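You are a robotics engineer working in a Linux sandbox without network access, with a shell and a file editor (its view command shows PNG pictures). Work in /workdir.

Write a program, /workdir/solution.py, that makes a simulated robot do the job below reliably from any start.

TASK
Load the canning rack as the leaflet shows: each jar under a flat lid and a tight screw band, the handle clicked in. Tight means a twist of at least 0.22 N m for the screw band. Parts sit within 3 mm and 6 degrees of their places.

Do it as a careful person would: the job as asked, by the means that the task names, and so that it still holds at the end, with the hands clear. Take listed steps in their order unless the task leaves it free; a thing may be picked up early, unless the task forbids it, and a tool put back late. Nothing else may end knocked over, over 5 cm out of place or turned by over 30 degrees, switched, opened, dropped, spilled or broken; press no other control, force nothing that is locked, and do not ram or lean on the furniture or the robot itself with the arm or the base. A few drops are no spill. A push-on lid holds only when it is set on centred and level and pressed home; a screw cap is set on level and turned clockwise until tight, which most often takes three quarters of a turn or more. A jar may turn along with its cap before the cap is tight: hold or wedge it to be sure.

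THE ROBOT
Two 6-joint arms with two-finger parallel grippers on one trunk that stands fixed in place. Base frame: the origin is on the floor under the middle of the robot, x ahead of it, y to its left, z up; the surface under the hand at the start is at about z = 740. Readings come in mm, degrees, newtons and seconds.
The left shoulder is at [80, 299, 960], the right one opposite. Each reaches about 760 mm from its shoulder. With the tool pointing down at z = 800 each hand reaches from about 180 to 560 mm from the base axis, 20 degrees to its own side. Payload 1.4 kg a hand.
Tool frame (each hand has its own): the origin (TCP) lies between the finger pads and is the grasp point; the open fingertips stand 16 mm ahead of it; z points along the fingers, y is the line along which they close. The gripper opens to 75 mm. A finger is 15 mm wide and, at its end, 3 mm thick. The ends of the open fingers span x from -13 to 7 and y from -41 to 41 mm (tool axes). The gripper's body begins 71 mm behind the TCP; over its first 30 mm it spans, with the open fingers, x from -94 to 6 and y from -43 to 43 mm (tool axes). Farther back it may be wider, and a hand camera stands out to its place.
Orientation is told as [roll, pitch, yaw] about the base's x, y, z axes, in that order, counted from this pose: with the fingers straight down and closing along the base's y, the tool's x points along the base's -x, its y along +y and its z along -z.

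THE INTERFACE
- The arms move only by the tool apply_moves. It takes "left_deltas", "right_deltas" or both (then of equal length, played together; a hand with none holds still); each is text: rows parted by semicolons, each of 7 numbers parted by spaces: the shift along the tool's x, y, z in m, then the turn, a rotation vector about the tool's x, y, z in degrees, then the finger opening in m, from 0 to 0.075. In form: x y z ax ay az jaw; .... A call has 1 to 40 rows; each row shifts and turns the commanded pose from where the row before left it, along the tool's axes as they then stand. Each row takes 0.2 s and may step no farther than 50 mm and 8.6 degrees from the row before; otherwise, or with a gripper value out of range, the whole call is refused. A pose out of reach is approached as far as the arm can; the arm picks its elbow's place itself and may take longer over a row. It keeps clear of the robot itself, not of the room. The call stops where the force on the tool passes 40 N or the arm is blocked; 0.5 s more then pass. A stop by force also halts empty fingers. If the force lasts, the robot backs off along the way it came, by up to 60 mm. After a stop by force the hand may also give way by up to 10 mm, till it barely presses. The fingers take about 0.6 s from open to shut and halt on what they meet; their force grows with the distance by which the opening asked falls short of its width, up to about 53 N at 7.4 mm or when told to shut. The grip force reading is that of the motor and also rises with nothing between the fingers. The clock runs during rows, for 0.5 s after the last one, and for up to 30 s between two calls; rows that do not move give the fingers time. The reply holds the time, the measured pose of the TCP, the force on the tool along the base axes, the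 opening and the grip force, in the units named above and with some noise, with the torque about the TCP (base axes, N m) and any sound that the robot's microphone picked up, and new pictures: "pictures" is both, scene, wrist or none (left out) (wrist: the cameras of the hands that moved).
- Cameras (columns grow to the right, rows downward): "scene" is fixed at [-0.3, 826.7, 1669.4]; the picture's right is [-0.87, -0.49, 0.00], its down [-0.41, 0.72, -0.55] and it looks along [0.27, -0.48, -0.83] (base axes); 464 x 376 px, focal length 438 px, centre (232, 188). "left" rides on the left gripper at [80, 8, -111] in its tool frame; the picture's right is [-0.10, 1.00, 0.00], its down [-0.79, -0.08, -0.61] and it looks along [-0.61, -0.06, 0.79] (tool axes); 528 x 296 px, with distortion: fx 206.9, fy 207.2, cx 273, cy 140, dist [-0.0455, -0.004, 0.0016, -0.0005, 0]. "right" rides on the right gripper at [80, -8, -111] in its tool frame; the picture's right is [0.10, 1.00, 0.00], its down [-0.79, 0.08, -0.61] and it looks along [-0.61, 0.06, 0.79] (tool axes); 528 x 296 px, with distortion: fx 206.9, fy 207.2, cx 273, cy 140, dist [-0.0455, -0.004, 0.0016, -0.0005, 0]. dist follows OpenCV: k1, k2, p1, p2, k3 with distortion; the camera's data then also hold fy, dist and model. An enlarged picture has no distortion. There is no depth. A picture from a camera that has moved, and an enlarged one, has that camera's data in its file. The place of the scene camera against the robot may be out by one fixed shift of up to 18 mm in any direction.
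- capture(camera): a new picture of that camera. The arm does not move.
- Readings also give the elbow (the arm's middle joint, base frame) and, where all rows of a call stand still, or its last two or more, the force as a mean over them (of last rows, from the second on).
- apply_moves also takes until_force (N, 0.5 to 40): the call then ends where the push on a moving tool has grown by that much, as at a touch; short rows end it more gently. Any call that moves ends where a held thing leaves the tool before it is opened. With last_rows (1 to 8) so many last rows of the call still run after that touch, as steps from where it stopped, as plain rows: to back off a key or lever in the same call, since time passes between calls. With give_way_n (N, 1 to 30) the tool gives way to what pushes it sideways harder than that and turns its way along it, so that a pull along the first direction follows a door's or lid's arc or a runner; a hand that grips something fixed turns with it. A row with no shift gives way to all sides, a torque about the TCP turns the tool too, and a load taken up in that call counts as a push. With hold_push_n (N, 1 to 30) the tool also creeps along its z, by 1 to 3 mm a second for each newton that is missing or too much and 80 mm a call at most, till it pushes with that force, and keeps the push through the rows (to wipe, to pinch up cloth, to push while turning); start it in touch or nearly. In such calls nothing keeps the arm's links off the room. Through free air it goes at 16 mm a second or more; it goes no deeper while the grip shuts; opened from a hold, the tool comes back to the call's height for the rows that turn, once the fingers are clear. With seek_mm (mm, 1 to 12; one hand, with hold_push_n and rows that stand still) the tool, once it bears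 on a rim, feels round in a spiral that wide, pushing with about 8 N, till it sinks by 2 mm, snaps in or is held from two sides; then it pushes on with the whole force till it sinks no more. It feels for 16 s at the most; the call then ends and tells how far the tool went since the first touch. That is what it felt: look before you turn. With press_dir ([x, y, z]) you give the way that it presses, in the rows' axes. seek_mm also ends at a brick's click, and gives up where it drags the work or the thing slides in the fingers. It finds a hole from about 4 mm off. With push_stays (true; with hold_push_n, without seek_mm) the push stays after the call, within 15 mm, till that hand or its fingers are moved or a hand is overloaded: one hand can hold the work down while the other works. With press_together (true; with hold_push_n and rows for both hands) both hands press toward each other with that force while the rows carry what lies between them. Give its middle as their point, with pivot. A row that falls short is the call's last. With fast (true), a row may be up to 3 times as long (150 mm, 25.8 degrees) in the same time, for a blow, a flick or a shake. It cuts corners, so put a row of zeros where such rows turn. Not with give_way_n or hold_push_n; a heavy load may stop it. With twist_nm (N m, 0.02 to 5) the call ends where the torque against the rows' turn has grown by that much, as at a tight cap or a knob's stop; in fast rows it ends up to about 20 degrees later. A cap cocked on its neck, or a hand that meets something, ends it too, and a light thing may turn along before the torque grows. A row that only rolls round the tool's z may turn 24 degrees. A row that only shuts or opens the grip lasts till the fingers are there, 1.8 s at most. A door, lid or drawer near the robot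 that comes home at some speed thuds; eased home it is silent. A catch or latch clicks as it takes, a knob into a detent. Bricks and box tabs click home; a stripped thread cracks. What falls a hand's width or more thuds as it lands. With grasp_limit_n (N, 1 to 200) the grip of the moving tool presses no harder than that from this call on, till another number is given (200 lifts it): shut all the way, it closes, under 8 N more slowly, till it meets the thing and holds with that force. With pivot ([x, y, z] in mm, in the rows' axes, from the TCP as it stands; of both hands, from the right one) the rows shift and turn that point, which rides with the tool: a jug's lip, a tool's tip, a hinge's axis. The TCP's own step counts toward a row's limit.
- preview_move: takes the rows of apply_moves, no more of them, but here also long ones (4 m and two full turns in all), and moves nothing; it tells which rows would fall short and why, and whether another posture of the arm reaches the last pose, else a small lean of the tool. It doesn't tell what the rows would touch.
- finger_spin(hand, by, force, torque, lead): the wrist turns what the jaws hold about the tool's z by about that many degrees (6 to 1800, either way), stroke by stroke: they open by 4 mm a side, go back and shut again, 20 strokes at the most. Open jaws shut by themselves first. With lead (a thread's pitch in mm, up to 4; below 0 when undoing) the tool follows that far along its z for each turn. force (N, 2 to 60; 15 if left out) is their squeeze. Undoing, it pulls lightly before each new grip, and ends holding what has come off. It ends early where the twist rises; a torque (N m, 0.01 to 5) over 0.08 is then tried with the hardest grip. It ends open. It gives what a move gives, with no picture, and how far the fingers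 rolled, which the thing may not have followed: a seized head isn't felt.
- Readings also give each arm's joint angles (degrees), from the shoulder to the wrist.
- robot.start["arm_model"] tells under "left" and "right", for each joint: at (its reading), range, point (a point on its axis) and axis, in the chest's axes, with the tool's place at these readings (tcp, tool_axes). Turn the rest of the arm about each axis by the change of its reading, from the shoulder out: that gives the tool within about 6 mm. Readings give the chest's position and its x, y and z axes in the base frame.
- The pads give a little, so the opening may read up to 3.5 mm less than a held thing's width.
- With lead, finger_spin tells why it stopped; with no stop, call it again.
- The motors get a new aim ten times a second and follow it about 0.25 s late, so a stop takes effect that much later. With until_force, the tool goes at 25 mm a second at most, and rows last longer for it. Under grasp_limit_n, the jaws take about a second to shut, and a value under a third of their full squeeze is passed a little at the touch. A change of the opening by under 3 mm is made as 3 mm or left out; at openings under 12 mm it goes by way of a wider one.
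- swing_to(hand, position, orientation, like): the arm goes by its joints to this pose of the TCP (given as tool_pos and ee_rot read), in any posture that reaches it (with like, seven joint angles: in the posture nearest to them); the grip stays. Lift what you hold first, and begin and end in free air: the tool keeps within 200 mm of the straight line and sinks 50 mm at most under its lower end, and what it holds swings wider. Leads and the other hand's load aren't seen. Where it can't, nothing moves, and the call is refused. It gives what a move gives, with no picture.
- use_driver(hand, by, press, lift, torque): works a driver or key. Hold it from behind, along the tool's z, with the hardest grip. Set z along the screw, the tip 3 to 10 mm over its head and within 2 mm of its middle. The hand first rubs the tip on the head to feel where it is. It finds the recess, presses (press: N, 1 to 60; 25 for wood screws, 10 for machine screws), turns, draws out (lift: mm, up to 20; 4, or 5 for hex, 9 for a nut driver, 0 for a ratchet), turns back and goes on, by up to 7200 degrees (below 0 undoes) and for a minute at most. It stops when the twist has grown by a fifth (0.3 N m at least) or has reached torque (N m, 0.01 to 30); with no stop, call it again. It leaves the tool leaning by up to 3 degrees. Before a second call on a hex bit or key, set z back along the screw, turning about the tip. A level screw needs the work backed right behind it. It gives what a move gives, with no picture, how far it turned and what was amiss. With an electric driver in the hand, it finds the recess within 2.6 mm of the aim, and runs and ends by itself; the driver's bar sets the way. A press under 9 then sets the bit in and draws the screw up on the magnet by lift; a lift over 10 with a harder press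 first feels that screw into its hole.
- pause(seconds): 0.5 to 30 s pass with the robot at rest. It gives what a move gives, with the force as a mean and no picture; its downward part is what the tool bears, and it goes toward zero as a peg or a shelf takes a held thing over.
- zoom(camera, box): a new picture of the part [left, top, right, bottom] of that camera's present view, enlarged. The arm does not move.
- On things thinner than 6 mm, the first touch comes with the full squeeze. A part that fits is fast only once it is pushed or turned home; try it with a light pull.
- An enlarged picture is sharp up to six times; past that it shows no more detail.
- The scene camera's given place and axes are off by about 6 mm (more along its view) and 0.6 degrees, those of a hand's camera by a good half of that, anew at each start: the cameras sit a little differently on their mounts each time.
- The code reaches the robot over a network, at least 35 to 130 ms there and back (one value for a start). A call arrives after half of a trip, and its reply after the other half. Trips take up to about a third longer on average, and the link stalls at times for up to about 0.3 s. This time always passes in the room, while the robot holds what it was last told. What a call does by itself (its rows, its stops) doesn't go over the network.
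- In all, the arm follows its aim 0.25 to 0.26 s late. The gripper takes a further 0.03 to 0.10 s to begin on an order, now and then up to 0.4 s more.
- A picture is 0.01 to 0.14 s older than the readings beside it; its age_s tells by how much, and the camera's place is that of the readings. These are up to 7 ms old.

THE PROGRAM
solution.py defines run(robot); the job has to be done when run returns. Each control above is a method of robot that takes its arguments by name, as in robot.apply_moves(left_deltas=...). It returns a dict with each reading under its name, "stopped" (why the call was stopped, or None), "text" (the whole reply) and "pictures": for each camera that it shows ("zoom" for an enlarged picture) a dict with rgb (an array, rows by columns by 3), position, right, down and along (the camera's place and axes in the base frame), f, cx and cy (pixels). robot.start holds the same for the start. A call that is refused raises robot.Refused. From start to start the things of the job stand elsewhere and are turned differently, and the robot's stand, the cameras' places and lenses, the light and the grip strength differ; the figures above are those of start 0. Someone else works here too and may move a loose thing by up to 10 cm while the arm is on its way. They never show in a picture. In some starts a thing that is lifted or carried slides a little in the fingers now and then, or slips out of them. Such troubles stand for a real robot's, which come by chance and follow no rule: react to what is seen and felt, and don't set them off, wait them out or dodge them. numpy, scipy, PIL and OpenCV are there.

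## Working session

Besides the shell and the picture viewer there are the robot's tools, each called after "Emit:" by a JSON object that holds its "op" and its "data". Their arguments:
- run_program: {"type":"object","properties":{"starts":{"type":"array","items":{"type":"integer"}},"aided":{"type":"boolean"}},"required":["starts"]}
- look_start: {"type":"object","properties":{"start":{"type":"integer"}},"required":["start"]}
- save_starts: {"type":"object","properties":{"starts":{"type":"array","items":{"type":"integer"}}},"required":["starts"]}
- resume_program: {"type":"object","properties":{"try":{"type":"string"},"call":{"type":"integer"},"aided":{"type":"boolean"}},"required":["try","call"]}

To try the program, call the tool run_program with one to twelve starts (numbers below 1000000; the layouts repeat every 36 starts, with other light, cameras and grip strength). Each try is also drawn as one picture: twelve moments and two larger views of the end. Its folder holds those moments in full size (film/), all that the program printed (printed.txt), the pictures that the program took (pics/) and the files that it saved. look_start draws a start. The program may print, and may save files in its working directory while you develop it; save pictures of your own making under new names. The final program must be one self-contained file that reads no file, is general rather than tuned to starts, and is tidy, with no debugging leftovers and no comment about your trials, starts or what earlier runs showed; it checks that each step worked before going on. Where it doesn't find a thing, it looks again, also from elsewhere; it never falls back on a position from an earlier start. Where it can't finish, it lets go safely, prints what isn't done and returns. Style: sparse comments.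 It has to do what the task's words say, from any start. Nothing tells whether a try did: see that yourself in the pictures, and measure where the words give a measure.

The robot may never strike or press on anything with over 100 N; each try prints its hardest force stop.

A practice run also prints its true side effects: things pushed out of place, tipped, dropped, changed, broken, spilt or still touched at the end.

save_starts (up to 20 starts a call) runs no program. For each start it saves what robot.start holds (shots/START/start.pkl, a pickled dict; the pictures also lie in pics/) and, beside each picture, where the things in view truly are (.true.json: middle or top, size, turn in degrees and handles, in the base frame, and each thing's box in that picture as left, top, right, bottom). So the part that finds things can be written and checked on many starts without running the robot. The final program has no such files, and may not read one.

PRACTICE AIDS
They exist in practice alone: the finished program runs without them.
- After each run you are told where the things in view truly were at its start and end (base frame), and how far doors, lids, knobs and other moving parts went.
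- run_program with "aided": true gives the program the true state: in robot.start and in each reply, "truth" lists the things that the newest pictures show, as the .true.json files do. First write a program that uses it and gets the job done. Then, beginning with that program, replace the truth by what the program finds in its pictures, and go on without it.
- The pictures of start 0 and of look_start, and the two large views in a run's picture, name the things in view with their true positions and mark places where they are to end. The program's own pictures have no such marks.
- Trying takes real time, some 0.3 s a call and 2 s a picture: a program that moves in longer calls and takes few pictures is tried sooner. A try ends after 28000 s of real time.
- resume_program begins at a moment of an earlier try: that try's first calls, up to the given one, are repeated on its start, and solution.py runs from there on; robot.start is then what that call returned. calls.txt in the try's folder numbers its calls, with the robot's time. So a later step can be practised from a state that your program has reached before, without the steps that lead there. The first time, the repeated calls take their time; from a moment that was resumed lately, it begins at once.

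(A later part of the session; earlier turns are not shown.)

Emit:
{"op": "run_program", "data": {"starts": [1,2,4,6,7,9,10,13,16,17,18,38], "aided": true}}

```text
start 1: the program crashed; ended at 1038 s after 690 calls; force stops 0; side effects: none; picture: runs/026_start1/film.png
truly, at the start (base frame, mm): canning rack middle [455.0, 254.0, 759.0], turned -99.0 degrees; filled jelly jar middle [301.0, 676.0, 787.0], turned 50.0 degrees; flat jar lid middle [318.0, 30.0, 770.0], turned 180.0 degrees; filled jelly jar middle [340.0, 550.0, 787.0], turned -130.0 degrees; flat jar lid middle [318.0, -60.0, 770.0], turned 180.0 degrees; filled jelly jar middle [340.0, 460.0, 787.0], turned -80.0 degrees; flat jar lid middle [318.0, -150.0, 770.0], turned 180.0 degrees; filled jelly jar middle [484.0, 743.0, 767.0], turned 178.0 degrees; flat jar lid middle [402.0, 30.0, 770.0], turned 180.0 degrees; filled jelly jar middle [430.0, 602.0, 787.0], turned 75.0 degrees; flat jar lid middle [402.0, -60.0, 770.0], turned 180.0 degrees; filled jelly jar middle [440.0, 460.0, 787.0], turned 70.0 degrees; flat jar lid middle [402.0, -150.0, 770.0], turned 180.0 degrees; screw band middle [609.0, 38.0, 757.0], turned 146.0 degrees; screw band middle [500.0, 51.0, 757.0], turned -27.0 degrees; screw band middle [488.0, -166.0, 757.0], turned -33.0 degrees
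truly, at the end (base frame, mm): canning rack middle [455.0, 254.0, 759.0], turned -99.0 degrees; filled jelly jar middle [519.0, 201.0, 784.0], turned -77.0 degrees; flat jar lid middle [377.0, 224.0, 821.0], turned 158.0 degrees; filled jelly jar middle [442.0, 171.0, 784.0], turned 106.0 degrees; flat jar lid middle [442.0, 171.0, 821.0], turned 146.0 degrees; filled jelly jar middle [390.0, 306.0, 784.0], turned -178.0 degrees; flat jar lid middle [519.0, 202.0, 821.0], turned 166.0 degrees; filled jelly jar middle [377.0, 224.0, 784.0], turned -21.0 degrees; flat jar lid middle [390.0, 306.0, 821.0], turned 149.0 degrees; filled jelly jar middle [536.0, 283.0, 784.0], turned -23.0 degrees; flat jar lid middle [469.0, 337.0, 821.0], turned -171.0 degrees; filled jelly jar middle [469.0, 337.0, 784.0], turned 8.0 degrees; flat jar lid middle [536.0, 282.0, 821.0], turned 172.0 degrees; screw band middle [469.0, 337.0, 818.0], turned 124.0 degrees; screw band middle [442.0, 171.0, 818.0], turned -91.0 degrees; screw band middle [536.0, 283.0, 818.0], turned -111.0 degrees
Traceback (most recent call last):
  File "solution.py", line 2000, in run
    _run(robot)
    ~~~~^^^^^^^
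  File "solution.py", line 1914, in run
    reason = job.work()
  File "solution.py", line 1874, in work
    self.step()
    ~~~~~~~~~^^
  File "solution.py", line 1864, in step
    self.save(); self.log("==", k, self.stage)  #D
    ~~~~~~~~~^^
  File "solution.py", line 1963, in _save
    pickle.dump((self.left.robot._n, dict(job=d, things=[t.__dict__ for t in self.things], working=self.working.hand, left=strip(self.left), right=strip(self.right))), STATES); STATES.flush()
    ~~~~~~~~~~~^^^^^^^^^^^^^^^^^^^^^^^^^^^^^^^^^^^^^^^^^^^^^^^^^^^^^^^^^^^^^^^^^^^^^^^^^^^^^^^^^^^^^^^^^^^^^^^^^^^^^^^^^^^^^^^^^^^^^^^^^^^^^^^^^^^^^^^^^^^^^^^^^^^^^^^^^^^^^^^^
_pickle.PicklingError: Can't pickle <class '<run_path>.Thing'>: import of module '<run_path>' failed

start 2: the program crashed; ended at 1704 s after 1244 calls; force stops 0; side effects: none; picture: runs/026_start2/film.png
truly, at the start (base frame, mm): canning rack middle [579.0, 256.0, 759.0], turned 96.0 degrees; filled jelly jar middle [380.0, 559.0, 787.0], turned -67.0 degrees; flat jar lid middle [368.0, 30.0, 770.0], turned 180.0 degrees; filled jelly jar middle [509.0, 549.0, 787.0], turned -74.0 degrees; flat jar lid middle [368.0, -60.0, 770.0], turned 180.0 degrees; filled jelly jar middle [383.0, 461.0, 787.0], turned -80.0 degrees; flat jar lid middle [368.0, -150.0, 770.0], turned 180.0 degrees; filled jelly jar middle [559.0, 662.0, 787.0], turned -119.0 degrees; flat jar lid middle [452.0, 30.0, 770.0], turned 180.0 degrees; filled jelly jar middle [454.0, 639.0, 787.0], turned 2.0 degrees; flat jar lid middle [452.0, -60.0, 770.0], turned 180.0 degrees; filled jelly jar middle [520.0, 446.0, 787.0], turned -121.0 degrees; flat jar lid middle [452.0, -150.0, 770.0], turned 180.0 degrees; screw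 band middle [412.0, 36.0, 757.0], turned 41.0 degrees; screw band middle [516.0, -29.0, 757.0], turned -95.0 degrees; screw band middle [407.0, -143.0, 757.0], turned 140.0 degrees
truly, at the end (base frame, mm): canning rack middle [577.0, 256.0, 759.0], turned 96.0 degrees; filled jelly jar middle [509.0, 205.0, 784.0], turned -118.0 degrees; flat jar lid middle [508.0, 205.0, 821.0], turned 179.0 degrees; filled jelly jar middle [586.0, 173.0, 784.0], turned 108.0 degrees; flat jar lid middle [570.0, 340.0, 821.0], turned 151.0 degrees; filled jelly jar middle [501.0, 291.0, 784.0], turned -109.0 degrees; flat jar lid middle [501.0, 291.0, 821.0], turned -171.0 degrees; filled jelly jar middle [655.0, 221.0, 784.0], turned -168.0 degrees; flat jar lid middle [585.0, 173.0, 821.0], turned 37.0 degrees; filled jelly jar middle [645.0, 306.0, 784.0], turned -157.0 degrees; flat jar lid middle [645.0, 305.0, 821.0], turned 98.0 degrees; filled jelly jar middle [570.0, 341.0, 784.0], turned 93.0 degrees; flat jar lid middle [655.0, 222.0, 821.0], turned -154.0 degrees; screw band middle [586.0, 173.0, 818.0], turned -94.0 degrees; screw band middle [645.0, 306.0, 818.0], turned -171.0 degrees; screw band middle [570.0, 341.0, 818.0], turned 102.0 degrees
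Traceback (most recent call last):
  File "solution.py", line 2000, in run
    _run(robot)
    ~~~~^^^^^^^
  File "solution.py", line 1914, in run
    reason = job.work()
  File "solution.py", line 1874, in work
    self.step()
    ~~~~~~~~~^^
  File "solution.py", line 1864, in step
    self.save(); self.log("==", k, self.stage)  #D
    ~~~~~~~~~^^
  File "solution.py", line 1963, in _save
    pickle.dump((self.left.robot._n, dict(job=d, things=[t.__dict__ for t in self.things], working=self.working.hand, left=strip(self.left), right=strip(self.right))), STATES); STATES.flush()
    ~~~~~~~~~~~^^^^^^^^^^^^^^^^^^^^^^^^^^^^^^^^^^^^^^^^^^^^^^^^^^^^^^^^^^^^^^^^^^^^^^^^^^^^^^^^^^^^^^^^^^^^^^^^^^^^^^^^^^^^^^^^^^^^^^^^^^^^^^^^^^^^^^^^^^^^^^^^^^^^^^^^^^^^^^^^
_pickle.PicklingError: Can't pickle <class '<run_path>.Thing'>: import of module '<run_path>' failed

start 4: the program crashed; ended at 1320 s after 920 calls; force stops 1, the hardest at 40 N; side effects: none; picture: runs/026_start4/film.png
truly, at the start (base frame, mm): canning rack middle [415.0, 196.0, 759.0], turned -81.0 degrees; filled jelly jar middle [315.0, 696.0, 767.0], turned 4.0 degrees; flat jar lid middle [318.0, -20.0, 770.0], turned 180.0 degrees; filled jelly jar middle [349.0, 505.0, 787.0], turned -129.0 degrees; flat jar lid middle [318.0, -110.0, 770.0], turned 180.0 degrees; filled jelly jar middle [349.0, 396.0, 787.0], turned 150.0 degrees; flat jar lid middle [318.0, -200.0, 770.0], turned 180.0 degrees; filled jelly jar middle [481.0, 610.0, 787.0], turned -18.0 degrees; flat jar lid middle [402.0, -20.0, 770.0], turned 180.0 degrees; filled jelly jar middle [449.0, 506.0, 787.0], turned 21.0 degrees; flat jar lid middle [402.0, -110.0, 770.0], turned 180.0 degrees; filled jelly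 jar middle [450.0, 416.0, 787.0], turned 71.0 degrees; flat jar lid middle [402.0, -200.0, 770.0], turned 180.0 degrees; screw band middle [490.0, -2.0, 757.0], turned -53.0 degrees; screw band middle [456.0, -94.0, 757.0], turned 103.0 degrees; screw band middle [471.0, -205.0, 757.0], turned -7.0 degrees
truly, at the end (base frame, mm): canning rack middle [415.0, 196.0, 759.0], turned -81.0 degrees; filled jelly jar middle [334.0, 227.0, 784.0], turned 164.0 degrees; flat jar lid middle [333.0, 227.0, 821.0], turned -145.0 degrees; filled jelly jar middle [400.0, 278.0, 784.0], turned 124.0 degrees; flat jar lid middle [401.0, 278.0, 821.0], turned 164.0 degrees; filled jelly jar middle [351.0, 142.0, 784.0], turned 45.0 degrees; flat jar lid middle [482.0, 248.0, 821.0], turned 172.0 degrees; filled jelly jar middle [493.0, 166.0, 784.0], turned -142.0 degrees; flat jar lid middle [351.0, 142.0, 821.0], turned 135.0 degrees; filled jelly jar middle [482.0, 249.0, 784.0], turned -74.0 degrees; flat jar lid middle [429.0, 113.0, 821.0], turned 105.0 degrees; filled jelly jar middle [429.0, 114.0, 784.0], turned -39.0 degrees; flat jar lid middle [493.0, 167.0, 821.0], turned 161.0 degrees; screw band middle [400.0, 278.0, 818.0], turned -111.0 degrees; screw band middle [429.0, 114.0, 818.0], turned 17.0 degrees; screw band middle [482.0, 249.0, 818.0], turned -43.0 degrees
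Traceback (most recent call last):
  File "solution.py", line 2000, in run
    _run(robot)
    ~~~~^^^^^^^
  File "solution.py", line 1914, in run
    reason = job.work()
  File "solution.py", line 1874, in work
    self.step()
    ~~~~~~~~~^^
  File "solution.py", line 1864, in step
    self.save(); self.log("==", k, self.stage)  #D
    ~~~~~~~~~^^
  File "solution.py", line 1963, in _save
    pickle.dump((self.left.robot._n, dict(job=d, things=[t.__dict__ for t in self.things], working=self.working.hand, left=strip(self.left), right=strip(self.right))), STATES); STATES.flush()
    ~~~~~~~~~~~^^^^^^^^^^^^^^^^^^^^^^^^^^^^^^^^^^^^^^^^^^^^^^^^^^^^^^^^^^^^^^^^^^^^^^^^^^^^^^^^^^^^^^^^^^^^^^^^^^^^^^^^^^^^^^^^^^^^^^^^^^^^^^^^^^^^^^^^^^^^^^^^^^^^^^^^^^^^^^^^
_pickle.PicklingError: Can't pickle <class '<run_path>.Thing'>: import of module '<run_path>' failed

start 6: the program crashed; ended at 492 s after 328 calls; force stops 0; side effects: none; picture: runs/026_start6/film.png
truly, at the start (base frame, mm): canning rack middle [476.0, 185.0, 759.0], turned -98.0 degrees; filled jelly jar middle [298.0, 604.0, 787.0], turned -38.0 degrees; flat jar lid middle [318.0, -20.0, 770.0], turned 180.0 degrees; filled jelly jar middle [331.0, 497.0, 787.0], turned -132.0 degrees; flat jar lid middle [318.0, -110.0, 770.0], turned 180.0 degrees; filled jelly jar middle [300.0, 394.0, 787.0], turned 84.0 degrees; flat jar lid middle [318.0, -200.0, 770.0], turned 180.0 degrees; filled jelly jar middle [471.0, 621.0, 787.0], turned -55.0 degrees; flat jar lid middle [402.0, -20.0, 770.0], turned 180.0 degrees; filled jelly jar middle [431.0, 493.0, 787.0], turned 18.0 degrees; flat jar lid middle [402.0, -110.0, 770.0], turned 180.0 degrees; filled jelly jar middle [427.0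, 403.0, 787.0], turned 68.0 degrees; flat jar lid middle [402.0, -200.0, 770.0], turned 180.0 degrees; screw band middle [550.0, -11.0, 757.0], turned 14.0 degrees; screw band middle [443.0, -114.0, 757.0], turned -59.0 degrees; screw band middle [486.0, -200.0, 757.0], turned 180.0 degrees
truly, at the end (base frame, mm): canning rack middle [476.0, 185.0, 759.0], turned -98.0 degrees; filled jelly jar middle [464.0, 99.0, 784.0], turned -102.0 degrees; flat jar lid middle [396.0, 153.0, 821.0], turned -154.0 degrees; filled jelly jar middle [396.0, 154.0, 784.0], turned 168.0 degrees; flat jar lid middle [464.0, 99.0, 821.0], turned -150.0 degrees; filled jelly jar middle [408.0, 237.0, 784.0], turned 53.0 degrees; flat jar lid middle [408.0, 236.0, 821.0], turned -127.0 degrees; filled jelly jar middle [544.0, 133.0, 784.0], turned -111.0 degrees; flat jar lid middle [487.0, 270.0, 821.0], turned -141.0 degrees; filled jelly jar middle [557.0, 217.0, 784.0], turned -19.0 degrees; flat jar lid middle [556.0, 216.0, 821.0], turned -170.0 degrees; filled jelly jar middle [487.0, 270.0, 784.0], turned 49.0 degrees; flat jar lid middle [544.0, 133.0, 821.0], turned -142.0 degrees; screw band middle [550.0, -11.0, 757.0], turned 14.0 degrees; screw band middle [443.0, -114.0, 757.0], turned -59.0 degrees; screw band middle [486.0, -200.0, 757.0], turned 180.0 degrees
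Traceback (most recent call last):
  File "solution.py", line 2000, in run
    _run(robot)
    ~~~~^^^^^^^
  File "solution.py", line 1914, in run
    reason = job.work()
  File "solution.py", line 1874, in work
    self.step()
    ~~~~~~~~~^^
  File "solution.py", line 1864, in step
    self.save(); self.log("==", k, self.stage)  #D
    ~~~~~~~~~^^
  File "solution.py", line 1963, in _save
    pickle.dump((self.left.robot._n, dict(job=d, things=[t.__dict__ for t in self.things], working=self.working.hand, left=strip(self.left), right=strip(self.right))), STATES); STATES.flush()
    ~~~~~~~~~~~^^^^^^^^^^^^^^^^^^^^^^^^^^^^^^^^^^^^^^^^^^^^^^^^^^^^^^^^^^^^^^^^^^^^^^^^^^^^^^^^^^^^^^^^^^^^^^^^^^^^^^^^^^^^^^^^^^^^^^^^^^^^^^^^^^^^^^^^^^^^^^^^^^^^^^^^^^^^^^^^
_pickle.PicklingError: Can't pickle <class '<run_path>.Thing'>: import of module '<run_path>' failed

start 7: the program ran to its end; ended at 1243 s after 873 calls; force stops 0; side effects: none; picture: runs/026_start7/film.png
truly, at the start (base frame, mm): canning rack middle [531.0, 248.0, 759.0], turned 7.0 degrees; filled jelly jar middle [340.0, 646.0, 787.0], turned 35.0 degrees; flat jar lid middle [368.0, 30.0, 770.0], turned 180.0 degrees; filled jelly jar middle [354.0, 547.0, 787.0], turned 80.0 degrees; flat jar lid middle [368.0, -60.0, 770.0], turned 180.0 degrees; filled jelly jar middle [578.0, 674.0, 787.0], turned -116.0 degrees; flat jar lid middle [368.0, -150.0, 770.0], turned 180.0 degrees; filled jelly jar middle [440.0, 683.0, 787.0], turned -59.0 degrees; flat jar lid middle [452.0, 30.0, 770.0], turned 180.0 degrees; filled jelly jar middle [394.0, 451.0, 787.0], turned -154.0 degrees; flat jar lid middle [452.0, -60.0, 770.0], turned 180.0 degrees; filled jelly jar middle [484.0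, 537.0, 787.0], turned -119.0 degrees; flat jar lid middle [452.0, -150.0, 770.0], turned 180.0 degrees; screw band middle [546.0, 13.0, 757.0], turned 80.0 degrees; screw band middle [551.0, -107.0, 757.0], turned 7.0 degrees; screw band middle [458.0, -98.0, 757.0], turned 31.0 degrees
truly, at the end (base frame, mm): canning rack middle [531.0, 248.0, 759.0], turned 7.0 degrees; filled jelly jar middle [497.0, 172.0, 784.0], turned -94.0 degrees; flat jar lid middle [447.0, 237.0, 821.0], turned -149.0 degrees; filled jelly jar middle [395.0, -20.0, 787.0], turned -5.0 degrees; flat jar lid middle [394.0, -20.0, 824.0], turned -174.0 degrees; filled jelly jar middle [615.0, 256.0, 784.0], turned 64.0 degrees; flat jar lid middle [581.0, 178.0, 821.0], turned 117.0 degrees; filled jelly jar middle [582.0, 179.0, 784.0], turned 142.0 degrees; flat jar lid middle [497.0, 172.0, 821.0], turned 135.0 degrees; filled jelly jar middle [448.0, 238.0, 784.0], turned 171.0 degrees; flat jar lid middle [566.0, 326.0, 821.0], turned -139.0 degrees; filled jelly jar middle [566.0, 327.0, 784.0], turned -177.0 degrees; flat jar lid middle [616.0, 256.0, 821.0], turned 100.0 degrees; screw band middle [566.0, 327.0, 818.0], turned 79.0 degrees; screw band middle [582.0, 179.0, 818.0], turned -76.0 degrees; screw band middle [497.0, 172.0, 818.0], turned -11.0 degrees
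Not done, as the lying jar is out of reach. Still left: 1 jars to load, 1 lids to set on, 2 bands to screw tight, the handle to click in.

start 9: the program ran to its end; ended at 1226 s after 935 calls; force stops 0; side effects: none; picture: runs/026_start9/film.png
truly, at the start (base frame, mm): canning rack middle [435.0, 257.0, 759.0], turned 88.0 degrees; filled jelly jar middle [362.0, 687.0, 787.0], turned -71.0 degrees; flat jar lid middle [312.0, 36.0, 770.0], turned 176.0 degrees; filled jelly jar middle [324.0, 588.0, 787.0], turned 58.0 degrees; flat jar lid middle [306.0, -54.0, 770.0], turned 176.0 degrees; filled jelly jar middle [327.0, 456.0, 787.0], turned 58.0 degrees; flat jar lid middle [301.0, -144.0, 770.0], turned 176.0 degrees; filled jelly jar middle [514.0, 659.0, 787.0], turned 54.0 degrees; flat jar lid middle [396.0, 30.0, 770.0], turned 176.0 degrees; filled jelly jar middle [506.0, 549.0, 787.0], turned 19.0 degrees; flat jar lid middle [390.0, -60.0, 770.0], turned 176.0 degrees; filled jelly jar middle [440.0, 460.0, 787.0], turned 70.0 degrees; flat jar lid middle [384.0, -149.0, 770.0], turned 176.0 degrees; screw band middle [480.0, 25.0, 757.0], turned 176.0 degrees; screw band middle [474.0, -65.0, 757.0], turned 176.0 degrees; screw band middle [342.0, -145.0, 757.0], turned 173.0 degrees
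truly, at the end (base frame, mm): canning rack middle [435.0, 257.0, 759.0], turned 88.0 degrees; filled jelly jar middle [433.0, 174.0, 784.0], turned 62.0 degrees; flat jar lid middle [363.0, 300.0, 821.0], turned -138.0 degrees; filled jelly jar middle [359.0, 216.0, 784.0], turned -6.0 degrees; flat jar lid middle [439.0, 342.0, 821.0], turned -133.0 degrees; filled jelly jar middle [363.0, 300.0, 784.0], turned 28.0 degrees; flat jar lid middle [510.0, 296.0, 821.0], turned 159.0 degrees; filled jelly jar middle [507.0, 214.0, 784.0], turned -156.0 degrees; flat jar lid middle [359.0, 216.0, 821.0], turned -159.0 degrees; filled jelly jar middle [510.0, 296.0, 784.0], turned -33.0 degrees; flat jar lid middle [433.0, 173.0, 821.0], turned 37.0 degrees; filled jelly jar middle [440.0, 342.0, 784.0], turned 52.0 degrees; flat jar lid middle [507.0, 214.0, 821.0], turned 50.0 degrees; screw band middle [481.0, 30.0, 757.0], turned 173.0 degrees; screw band middle [510.0, 296.0, 820.0], turned -46.0 degrees; screw band middle [433.0, 174.0, 818.0], turned 35.0 degrees
Not done, as the steps do not hold. Still left: 3 bands to screw tight, the handle to click in.

start 10: the program crashed; ended at 1051 s after 724 calls; force stops 0; side effects: none; picture: runs/026_start10/film.png
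truly, at the start (base frame, mm): canning rack middle [452.0, 184.0, 759.0], turned 7.0 degrees; filled jelly jar middle [247.0, 592.0, 787.0], turned -50.0 degrees; flat jar lid middle [268.0, -20.0, 770.0], turned 180.0 degrees; filled jelly jar middle [464.0, 596.0, 787.0], turned -87.0 degrees; flat jar lid middle [268.0, -110.0, 770.0], turned 180.0 degrees; filled jelly jar middle [282.0, 399.0, 787.0], turned -79.0 degrees; flat jar lid middle [268.0, -200.0, 770.0], turned 180.0 degrees; filled jelly jar middle [377.0, 686.0, 767.0], turned -174.0 degrees; flat jar lid middle [352.0, -20.0, 770.0], turned 180.0 degrees; filled jelly jar middle [412.0, 500.0, 787.0], turned 7.0 degrees; flat jar lid middle [352.0, -110.0, 770.0], turned 180.0 degrees; filled jelly jar middle [382.0, 401.0, 787.0], turned 71.0 degrees; flat jar lid middle [352.0, -200.0, 770.0], turned 180.0 degrees; screw band middle [410.0, -12.0, 757.0], turned 37.0 degrees; screw band middle [436.0, -110.0, 757.0], turned 180.0 degrees; screw band middle [436.0, -200.0, 757.0], turned 180.0 degrees
truly, at the end (base frame, mm): canning rack middle [452.0, 184.0, 759.0], turned 7.0 degrees; filled jelly jar middle [484.0, 262.0, 784.0], turned -157.0 degrees; flat jar lid middle [401.0, 251.0, 821.0], turned 152.0 degrees; filled jelly jar middle [536.0, 193.0, 784.0], turned 174.0 degrees; flat jar lid middle [485.0, 261.0, 821.0], turned -168.0 degrees; filled jelly jar middle [400.0, 250.0, 784.0], turned 173.0 degrees; flat jar lid middle [369.0, 174.0, 821.0], turned 163.0 degrees; filled jelly jar middle [369.0, 174.0, 784.0], turned -95.0 degrees; flat jar lid middle [421.0, 107.0, 821.0], turned 94.0 degrees; filled jelly jar middle [503.0, 118.0, 784.0], turned -107.0 degrees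; flat jar lid middle [504.0, 118.0, 821.0], turned 150.0 degrees; filled jelly jar middle [421.0, 106.0, 784.0], turned -47.0 degrees; flat jar lid middle [536.0, 193.0, 821.0], turned 178.0 degrees; screw band middle [421.0, 106.0, 818.0], turned -28.0 degrees; screw band middle [484.0, 262.0, 818.0], turned 169.0 degrees; screw band middle [503.0, 118.0, 818.0], turned 140.0 degrees
Traceback (most recent call last):
  File "solution.py", line 2000, in run
    _run(robot)
    ~~~~^^^^^^^
  File "solution.py", line 1914, in run
    reason = job.work()
  File "solution.py", line 1874, in work
    self.step()
    ~~~~~~~~~^^
  File "solution.py", line 1864, in step
    self.save(); self.log("==", k, self.stage)  #D
    ~~~~~~~~~^^
  File "solution.py", line 1963, in _save
    pickle.dump((self.left.robot._n, dict(job=d, things=[t.__dict__ for t in self.things], working=self.working.hand, left=strip(self.left), right=strip(self.right))), STATES); STATES.flush()
    ~~~~~~~~~~~^^^^^^^^^^^^^^^^^^^^^^^^^^^^^^^^^^^^^^^^^^^^^^^^^^^^^^^^^^^^^^^^^^^^^^^^^^^^^^^^^^^^^^^^^^^^^^^^^^^^^^^^^^^^^^^^^^^^^^^^^^^^^^^^^^^^^^^^^^^^^^^^^^^^^^^^^^^^^^^^
_pickle.PicklingError: Can't pickle <class '<run_path>.Thing'>: import of module '<run_path>' failed

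start 13: the program crashed; ended at 109 s after 72 calls; force stops 0; side effects: none; picture: runs/026_start13/film.png
truly, at the start (base frame, mm): canning rack middle [343.0, 194.0, 759.0], turned 165.0 degrees; filled jelly jar middle [261.0, 614.0, 787.0], turned -80.0 degrees; flat jar lid middle [268.0, -20.0, 770.0], turned 180.0 degrees; filled jelly jar middle [263.0, 503.0, 787.0], turned 156.0 degrees; flat jar lid middle [268.0, -110.0, 770.0], turned 180.0 degrees; filled jelly jar middle [306.0, 413.0, 787.0], turned -78.0 degrees; flat jar lid middle [268.0, -200.0, 770.0], turned 180.0 degrees; filled jelly jar middle [369.0, 593.0, 787.0], turned 128.0 degrees; flat jar lid middle [352.0, -20.0, 770.0], turned 180.0 degrees; filled jelly jar middle [403.0, 507.0, 787.0], turned 22.0 degrees; flat jar lid middle [352.0, -110.0, 770.0], turned 180.0 degrees; filled jelly jar middle [406.0, 417.0, 787.0], turned 72.0 degrees; flat jar lid middle [352.0, -200.0, 770.0], turned 180.0 degrees; screw band middle [276.0, -154.0, 757.0], turned 117.0 degrees; screw band middle [411.0, -132.0, 757.0], turned -26.0 degrees; screw band middle [401.0, -18.0, 757.0], turned 12.0 degrees
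truly, at the end (base frame, mm): canning rack middle [343.0, 194.0, 759.0], turned 165.0 degrees; filled jelly jar middle [261.0, 614.0, 787.0], turned -80.0 degrees; flat jar lid middle [268.0, -20.0, 770.0], turned 180.0 degrees; filled jelly jar middle [263.0, 503.0, 787.0], turned 156.0 degrees; flat jar lid middle [268.0, -110.0, 770.0], turned 180.0 degrees; filled jelly jar middle [306.0, 413.0, 787.0], turned -78.0 degrees; flat jar lid middle [268.0, -200.0, 770.0], turned 180.0 degrees; filled jelly jar middle [426.0, 170.0, 784.0], turned 69.0 degrees; flat jar lid middle [352.0, -20.0, 770.0], turned 180.0 degrees; filled jelly jar middle [403.0, 507.0, 787.0], turned 22.0 degrees; flat jar lid middle [352.0, -110.0, 770.0], turned 180.0 degrees; filled jelly jar middle [406.0, 417.0, 787.0], turned 72.0 degrees; flat jar lid middle [352.0, -200.0, 770.0], turned 180.0 degrees; screw band middle [276.0, -154.0, 757.0], turned 117.0 degrees; screw band middle [411.0, -132.0, 757.0], turned -26.0 degrees; screw band middle [401.0, -18.0, 757.0], turned 12.0 degrees
Traceback (most recent call last):
  File "solution.py", line 2000, in run
    _run(robot)
    ~~~~^^^^^^^
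  File "solution.py", line 1914, in run
    reason = job.work()
  File "solution.py", line 1874, in work
    self.step()
    ~~~~~~~~~^^
  File "solution.py", line 1864, in step
    self.save(); self.log("==", k, self.stage)  #D
    ~~~~~~~~~^^
  File "solution.py", line 1963, in _save
    pickle.dump((self.left.robot._n, dict(job=d, things=[t.__dict__ for t in self.things], working=self.working.hand, left=strip(self.left), right=strip(self.right))), STATES); STATES.flush()
    ~~~~~~~~~~~^^^^^^^^^^^^^^^^^^^^^^^^^^^^^^^^^^^^^^^^^^^^^^^^^^^^^^^^^^^^^^^^^^^^^^^^^^^^^^^^^^^^^^^^^^^^^^^^^^^^^^^^^^^^^^^^^^^^^^^^^^^^^^^^^^^^^^^^^^^^^^^^^^^^^^^^^^^^^^^^
_pickle.PicklingError: Can't pickle <class '<run_path>.Thing'>: import of module '<run_path>' failed

start 16: the program crashed; ended at 1188 s after 820 calls; force stops 0; side effects: none; picture: runs/026_start16/film.png
truly, at the start (base frame, mm): canning rack middle [515.0, 195.0, 759.0], turned -90.0 degrees; filled jelly jar middle [365.0, 681.0, 768.0], turned -6.0 degrees; flat jar lid middle [368.0, -20.0, 770.0], turned 180.0 degrees; filled jelly jar middle [348.0, 552.0, 787.0], turned 73.0 degrees; flat jar lid middle [368.0, -110.0, 770.0], turned 180.0 degrees; filled jelly jar middle [386.0, 395.0, 787.0], turned -167.0 degrees; flat jar lid middle [368.0, -200.0, 770.0], turned 180.0 degrees; filled jelly jar middle [505.0, 613.0, 787.0], turned 159.0 degrees; flat jar lid middle [452.0, -20.0, 770.0], turned 180.0 degrees; filled jelly jar middle [481.0, 483.0, 787.0], turned 17.0 degrees; flat jar lid middle [452.0, -110.0, 770.0], turned 180.0 degrees; filled jelly jar middle [476.0, 393.0, 787.0], turned 67.0 degrees; flat jar lid middle [452.0, -200.0, 770.0], turned 180.0 degrees; screw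 band middle [540.0, -86.0, 757.0], turned -3.0 degrees; screw band middle [448.0, -154.0, 757.0], turned 60.0 degrees; screw band middle [456.0, 22.0, 757.0], turned 151.0 degrees
truly, at the end (base frame, mm): canning rack middle [514.0, 194.0, 759.0], turned -91.0 degrees; filled jelly jar middle [443.0, 237.0, 784.0], turned 125.0 degrees; flat jar lid middle [443.0, 237.0, 821.0], turned -144.0 degrees; filled jelly jar middle [391.0, -59.0, 787.0], turned -46.0 degrees; flat jar lid middle [391.0, -60.0, 824.0], turned 157.0 degrees; filled jelly jar middle [442.0, 152.0, 784.0], turned 155.0 degrees; flat jar lid middle [588.0, 237.0, 821.0], turned -177.0 degrees; filled jelly jar middle [588.0, 150.0, 784.0], turned 7.0 degrees; flat jar lid middle [442.0, 152.0, 821.0], turned -132.0 degrees; filled jelly jar middle [589.0, 237.0, 784.0], turned -51.0 degrees; flat jar lid middle [513.0, 111.0, 821.0], turned 73.0 degrees; filled jelly jar middle [513.0, 111.0, 784.0], turned -131.0 degrees; flat jar lid middle [588.0, 150.0, 821.0], turned 154.0 degrees; screw band middle [588.0, 150.0, 818.0], turned -82.0 degrees; screw band middle [589.0, 237.0, 818.0], turned 76.0 degrees; screw band middle [513.0, 111.0, 818.0], turned 127.0 degrees
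Traceback (most recent call last):
  File "solution.py", line 2000, in run
    _run(robot)
    ~~~~^^^^^^^
  File "solution.py", line 1914, in run
    reason = job.work()
  File "solution.py", line 1874, in work
    self.step()
    ~~~~~~~~~^^
  File "solution.py", line 1864, in step
    self.save(); self.log("==", k, self.stage)  #D
    ~~~~~~~~~^^
  File "solution.py", line 1963, in _save
    pickle.dump((self.left.robot._n, dict(job=d, things=[t.__dict__ for t in self.things], working=self.working.hand, left=strip(self.left), right=strip(self.right))), STATES); STATES.flush()
    ~~~~~~~~~~~^^^^^^^^^^^^^^^^^^^^^^^^^^^^^^^^^^^^^^^^^^^^^^^^^^^^^^^^^^^^^^^^^^^^^^^^^^^^^^^^^^^^^^^^^^^^^^^^^^^^^^^^^^^^^^^^^^^^^^^^^^^^^^^^^^^^^^^^^^^^^^^^^^^^^^^^^^^^^^^^
_pickle.PicklingError: Can't pickle <class '<run_path>.Thing'>: import of module '<run_path>' failed

start 17: the program crashed; ended at 1199 s after 866 calls; force stops 0; side effects: none; picture: runs/026_start17/film.png
truly, at the start (base frame, mm): canning rack middle [385.0, 292.0, 759.0], turned -79.0 degrees; filled jelly jar middle [290.0, 690.0, 787.0], turned 180.0 degrees; flat jar lid middle [244.0, 80.0, 770.0], turned 180.0 degrees; filled jelly jar middle [290.0, 600.0, 787.0], turned -130.0 degrees; flat jar lid middle [244.0, -10.0, 770.0], turned 180.0 degrees; filled jelly jar middle [298.0, 491.0, 787.0], turned 119.0 degrees; flat jar lid middle [244.0, -100.0, 770.0], turned 180.0 degrees; filled jelly jar middle [377.0, 723.0, 787.0], turned 174.0 degrees; flat jar lid middle [328.0, 80.0, 770.0], turned 180.0 degrees; filled jelly jar middle [451.0, 577.0, 787.0], turned -21.0 degrees; flat jar lid middle [328.0, -10.0, 770.0], turned 180.0 degrees; filled jelly jar middle [410.0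, 486.0, 787.0], turned 73.0 degrees; flat jar lid middle [328.0, -100.0, 770.0], turned 180.0 degrees; screw band middle [403.0, 99.0, 757.0], turned -9.0 degrees; screw band middle [375.0, -95.0, 757.0], turned 129.0 degrees; screw band middle [255.0, -54.0, 757.0], turned -2.0 degrees
truly, at the end (base frame, mm): canning rack middle [385.0, 292.0, 759.0], turned -79.0 degrees; filled jelly jar middle [403.0, 209.0, 784.0], turned 58.0 degrees; flat jar lid middle [321.0, 234.0, 821.0], turned 169.0 degrees; filled jelly jar middle [322.0, 234.0, 784.0], turned 117.0 degrees; flat jar lid middle [403.0, 209.0, 821.0], turned 159.0 degrees; filled jelly jar middle [305.0, 317.0, 784.0], turned 17.0 degrees; flat jar lid middle [306.0, 317.0, 821.0], turned -172.0 degrees; filled jelly jar middle [463.0, 265.0, 784.0], turned -35.0 degrees; flat jar lid middle [368.0, 373.0, 821.0], turned -110.0 degrees; filled jelly jar middle [449.0, 346.0, 784.0], turned -110.0 degrees; flat jar lid middle [449.0, 346.0, 821.0], turned 169.0 degrees; filled jelly jar middle [368.0, 373.0, 784.0], turned 76.0 degrees; flat jar lid middle [464.0, 265.0, 821.0], turned 22.0 degrees; screw band middle [322.0, 234.0, 818.0], turned -48.0 degrees; screw band middle [403.0, 209.0, 818.0], turned 81.0 degrees; screw band middle [368.0, 373.0, 818.0], turned 98.0 degrees
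Traceback (most recent call last):
  File "solution.py", line 2000, in run
    _run(robot)
    ~~~~^^^^^^^
  File "solution.py", line 1914, in run
    reason = job.work()
  File "solution.py", line 1874, in work
    self.step()
    ~~~~~~~~~^^
  File "solution.py", line 1864, in step
    self.save(); self.log("==", k, self.stage)  #D
    ~~~~~~~~~^^
  File "solution.py", line 1963, in _save
    pickle.dump((self.left.robot._n, dict(job=d, things=[t.__dict__ for t in self.things], working=self.working.hand, left=strip(self.left), right=strip(self.right))), STATES); STATES.flush()
    ~~~~~~~~~~~^^^^^^^^^^^^^^^^^^^^^^^^^^^^^^^^^^^^^^^^^^^^^^^^^^^^^^^^^^^^^^^^^^^^^^^^^^^^^^^^^^^^^^^^^^^^^^^^^^^^^^^^^^^^^^^^^^^^^^^^^^^^^^^^^^^^^^^^^^^^^^^^^^^^^^^^^^^^^^^^
_pickle.PicklingError: Can't pickle <class '<run_path>.Thing'>: import of module '<run_path>' failed

start 18: the program crashed; ended at 2008 s after 1400 calls; force stops 0; side effects: none; picture: runs/026_start18/film.png
truly, at the start (base frame, mm): canning rack middle [532.0, 245.0, 759.0], turned 6.0 degrees; filled jelly jar middle [404.0, 686.0, 787.0], turned 166.0 degrees; flat jar lid middle [371.0, 41.0, 770.0], turned 177.0 degrees; filled jelly jar middle [356.0, 574.0, 787.0], turned -168.0 degrees; flat jar lid middle [366.0, -49.0, 770.0], turned 177.0 degrees; filled jelly jar middle [348.0, 448.0, 787.0], turned -138.0 degrees; flat jar lid middle [362.0, -139.0, 770.0], turned 177.0 degrees; filled jelly jar middle [557.0, 740.0, 768.0], turned 177.0 degrees; flat jar lid middle [454.0, 37.0, 770.0], turned 177.0 degrees; filled jelly jar middle [490.0, 550.0, 787.0], turned 20.0 degrees; flat jar lid middle [450.0, -53.0, 770.0], turned 177.0 degrees; filled jelly jar middle [536.0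, 452.0, 787.0], turned -14.0 degrees; flat jar lid middle [446.0, -143.0, 770.0], turned 177.0 degrees; screw band middle [502.0, 65.0, 757.0], turned 0.0 degrees; screw band middle [529.0, -37.0, 757.0], turned -72.0 degrees; screw band middle [416.0, 34.0, 757.0], turned -109.0 degrees
truly, at the end (base frame, mm): canning rack middle [531.0, 245.0, 759.0], turned 6.0 degrees; filled jelly jar middle [616.0, 253.0, 784.0], turned 52.0 degrees; flat jar lid middle [449.0, 236.0, 821.0], turned -167.0 degrees; filled jelly jar middle [498.0, 168.0, 784.0], turned 64.0 degrees; flat jar lid middle [482.0, 313.0, 821.0], turned 167.0 degrees; filled jelly jar middle [482.0, 312.0, 784.0], turned 129.0 degrees; flat jar lid middle [583.0, 175.0, 821.0], turned 71.0 degrees; filled jelly jar middle [449.0, 236.0, 784.0], turned 162.0 degrees; flat jar lid middle [498.0, 169.0, 821.0], turned 95.0 degrees; filled jelly jar middle [567.0, 323.0, 784.0], turned -71.0 degrees; flat jar lid middle [567.0, 323.0, 821.0], turned 177.0 degrees; filled jelly jar middle [583.0, 176.0, 784.0], turned -175.0 degrees; flat jar lid middle [616.0, 253.0, 821.0], turned 138.0 degrees; screw band middle [729.0, 249.0, 747.0], turned -116.0 degrees; screw band middle [616.0, 253.0, 818.0], turned -110.0 degrees; screw band middle [567.0, 323.0, 818.0], turned -52.0 degrees
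call budget

start 38: the program crashed; ended at 189 s after 118 calls; force stops 0; side effects: none; picture: runs/026_start38/film.png
truly, at the start (base frame, mm): canning rack middle [579.0, 256.0, 759.0], turned 96.0 degrees; filled jelly jar middle [379.0, 559.0, 787.0], turned -67.0 degrees; flat jar lid middle [368.0, 30.0, 770.0], turned -180.0 degrees; filled jelly jar middle [508.0, 549.0, 787.0], turned -74.0 degrees; flat jar lid middle [368.0, -60.0, 770.0], turned -180.0 degrees; filled jelly jar middle [383.0, 461.0, 787.0], turned -80.0 degrees; flat jar lid middle [368.0, -150.0, 770.0], turned -180.0 degrees; filled jelly jar middle [558.0, 662.0, 787.0], turned -119.0 degrees; flat jar lid middle [452.0, 30.0, 770.0], turned 180.0 degrees; filled jelly jar middle [453.0, 639.0, 787.0], turned 2.0 degrees; flat jar lid middle [452.0, -60.0, 770.0], turned 180.0 degrees; filled jelly jar middle [520.0, 446.0, 787.0], turned -121.0 degrees; flat jar lid middle [452.0, -150.0, 770.0], turned 180.0 degrees; screw band middle [412.0, 36.0, 757.0], turned 41.0 degrees; screw band middle [516.0, -29.0, 757.0], turned -95.0 degrees; screw band middle [407.0, -143.0, 757.0], turned 140.0 degrees
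truly, at the end (base frame, mm): canning rack middle [579.0, 256.0, 759.0], turned 96.0 degrees; filled jelly jar middle [379.0, 559.0, 787.0], turned -67.0 degrees; flat jar lid middle [368.0, 30.0, 770.0], turned -180.0 degrees; filled jelly jar middle [453.0, 548.0, 787.0], turned -76.0 degrees; flat jar lid middle [368.0, -60.0, 770.0], turned -180.0 degrees; filled jelly jar middle [383.0, 461.0, 787.0], turned -80.0 degrees; flat jar lid middle [368.0, -150.0, 770.0], turned -180.0 degrees; filled jelly jar middle [658.0, 221.0, 784.0], turned -163.0 degrees; flat jar lid middle [452.0, 30.0, 770.0], turned 180.0 degrees; filled jelly jar middle [649.0, 306.0, 784.0], turned -38.0 degrees; flat jar lid middle [452.0, -60.0, 770.0], turned 180.0 degrees; filled jelly jar middle [590.0, 171.0, 784.0], turned -152.0 degrees; flat jar lid middle [452.0, -150.0, 770.0], turned 180.0 degrees; screw band middle [412.0, 36.0, 757.0], turned 41.0 degrees; screw band middle [516.0, -29.0, 757.0], turned -95.0 degrees; screw band middle [407.0, -143.0, 757.0], turned 140.0 degrees
Traceback (most recent call last):
  File "solution.py", line 2000, in run
    _run(robot)
    ~~~~^^^^^^^
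  File "solution.py", line 1914, in run
    reason = job.work()
  File "solution.py", line 1874, in work
    self.step()
    ~~~~~~~~~^^
  File "solution.py", line 1864, in step
    self.save(); self.log("==", k, self.stage)  #D
    ~~~~~~~~~^^
  File "solution.py", line 1963, in _save
    pickle.dump((self.left.robot._n, dict(job=d, things=[t.__dict__ for t in self.things], working=self.working.hand, left=strip(self.left), right=strip(self.right))), STATES); STATES.flush()
    ~~~~~~~~~~~^^^^^^^^^^^^^^^^^^^^^^^^^^^^^^^^^^^^^^^^^^^^^^^^^^^^^^^^^^^^^^^^^^^^^^^^^^^^^^^^^^^^^^^^^^^^^^^^^^^^^^^^^^^^^^^^^^^^^^^^^^^^^^^^^^^^^^^^^^^^^^^^^^^^^^^^^^^^^^^^
_pickle.PicklingError: Can't pickle <class '<run_path>.Thing'>: import of module '<run_path>' failed
```

```bash
cd /workdir/dev; wc -l m_*.py; cat m_dev.py; cat mk.sh
```

```text
   301 m_arm.py
    38 m_cal.py
   416 m_core.py
    65 m_dev.py
   136 m_geo.py
   275 m_job.py
   433 m_vis.py
   773 m_work.py
  2437 total


import pickle, time, traceback
class Logged:
    def __init__(self, robot):
        self._r = robot; self.start = robot.start; self.Refused = robot.Refused; self._n = 0; self.note = None; self.clock = 0; self.truth = []
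        self._f = open('log.pkl', 'wb'); self._put('start', {}, robot.start)
    def _put(self, name, kw, r):
        d = dict(r); d['wall'] = time.time(); d['cpu'] = time.process_time(); d['note'] = self.note; self.note = None; d['pictures'] = {c: {k: v for k, v in p.items() if k != 'rgb'} for c, p in (r.get('pictures') or {}).items()}
        self.clock = r.get('clock', self.clock)
        if r.get('pictures'): self.truth = r.get('truth') or []
        pickle.dump((self._n, name, kw, d), self._f); self._f.flush()
    def __getattr__(self, name):
        fn = getattr(self._r, name)
        def call(**kw):
            self._n += 1
            if self._n > 1400: raise SystemExit('call budget')
            try: r = fn(**kw)
            except self.Refused as e:
                LOG.write(f"{self._n} !! refused {name} {e}\n"); self._put(name, kw, dict(text=str(e))); raise
            self._put(name, kw, r)
            extra = [l for l in r.get('text', '').splitlines() if not l.startswith(('left_', 'right_', 'clock', 'chest', 'left joints', 'right joints', 'head pan', 'stops so far'))]
            if name not in ('zoom', 'capture', 'preview_move') and (r.get('stopped') or extra): LOG.write(f"{self._n} !! {name} {r.get('stopped')} {extra}\n")
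            return r
        return call
LOG = open('notes.txt', 'w', buffering=1); STATES = open('states.pkl', 'wb')
def fmt(v):
    if isinstance(v, (float, np.floating)): return f'{v:.2f}'
    if isinstance(v, np.ndarray): return '[' + ' '.join(f'{x:.{2 if np.abs(v).max() < 1.5 else 1}f}' for x in v.ravel()) + ']'
    if isinstance(v, (list, tuple)): return '(' + ' '.join(map(fmt, v)) + ')'
    return str(v)
def _log(self, *a):
    r = self.left.robot; LOG.write(f'{r._n} {r.clock:.0f}s ' + ' '.join(map(fmt, a)) + '\n')
def _true(self, name, near):
    c = [t for t in self.left.robot.truth if name in t['name']]
    if not c: return None
    t = min(c, key=lambda t: flat(np.array(t['centre']) - near)); return [int(v) for v in t['centre'] + [t['yaw'], t['tilt']]]
def _peek(self, near):
    if not AIDED: return ''
    self.left.picture([200, 20, 340, 160]); j, b, r = _true(self, 'jelly', near), _true(self, 'band', near), _true(self, 'rack', near)
    return 'jar', j, 'band', b, 'rel', j and b and wrap(b[3] - j[3]), 'rack', r
def _save(self):
    strip = lambda a: {k: v for k, v in a.__dict__.items() if k not in ("robot", "lens", "reply")}
    d = {k: v for k, v in self.__dict__.items() if k not in ('left', 'right', 'working', 'things', 'hold')}
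    pickle.dump((self.left.robot._n, dict(job=d, things=[t.__dict__ for t in self.things], working=self.working.hand, left=strip(self.left), right=strip(self.right))), STATES); STATES.flush()
def _load(self, st):
    self.__dict__.update(st['job']); self.things = [Thing(**t) for t in st['things']]; self.working = getattr(self, st['working'])
    self.left.__dict__.update(st['left']); self.right.__dict__.update(st['right'])
Table.log, Table.peek, Table.true, Table.save, Table.restore = _log, _peek, _true, _save, _load
_look = Arm.look
def _look_logged(self, *c):
    self.robot.note = dict(camera=self.camera(), pose=self.pose(), width=self.width); return _look(self, *c)
Arm.look = _look_logged
AIDED = False
def begin(robot):
    global AIDED
    AIDED = 'truth' in robot.start
    if len(robot.start.get('pictures') or {}) < 3:
        robot.start = dict(robot.start, pictures={h: robot.capture(camera=h)['pictures'][h] for h in ('left', 'right')})
    return Job(Logged(robot))
def guarded(job, f, *a):
    job.save(); job.log('==', f.__name__, *[x for x in a if isinstance(x, (int, str))])
    try: f(*a); return True
    except Exception as e:
        job.log('EXC', traceback.format_exc() if not isinstance(e, Failed) else e); print(f.__name__, a, repr(e)); return False
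#!/bin/bash
cd /workdir/dev; cat m_geo.py m_vis.py m_arm.py m_job.py m_work.py m_dev.py "$@" > /workdir/solution.py; python3 -m pyflakes ../solution.py 2>/dev/null || python3 -m py_compile ../solution.py
```

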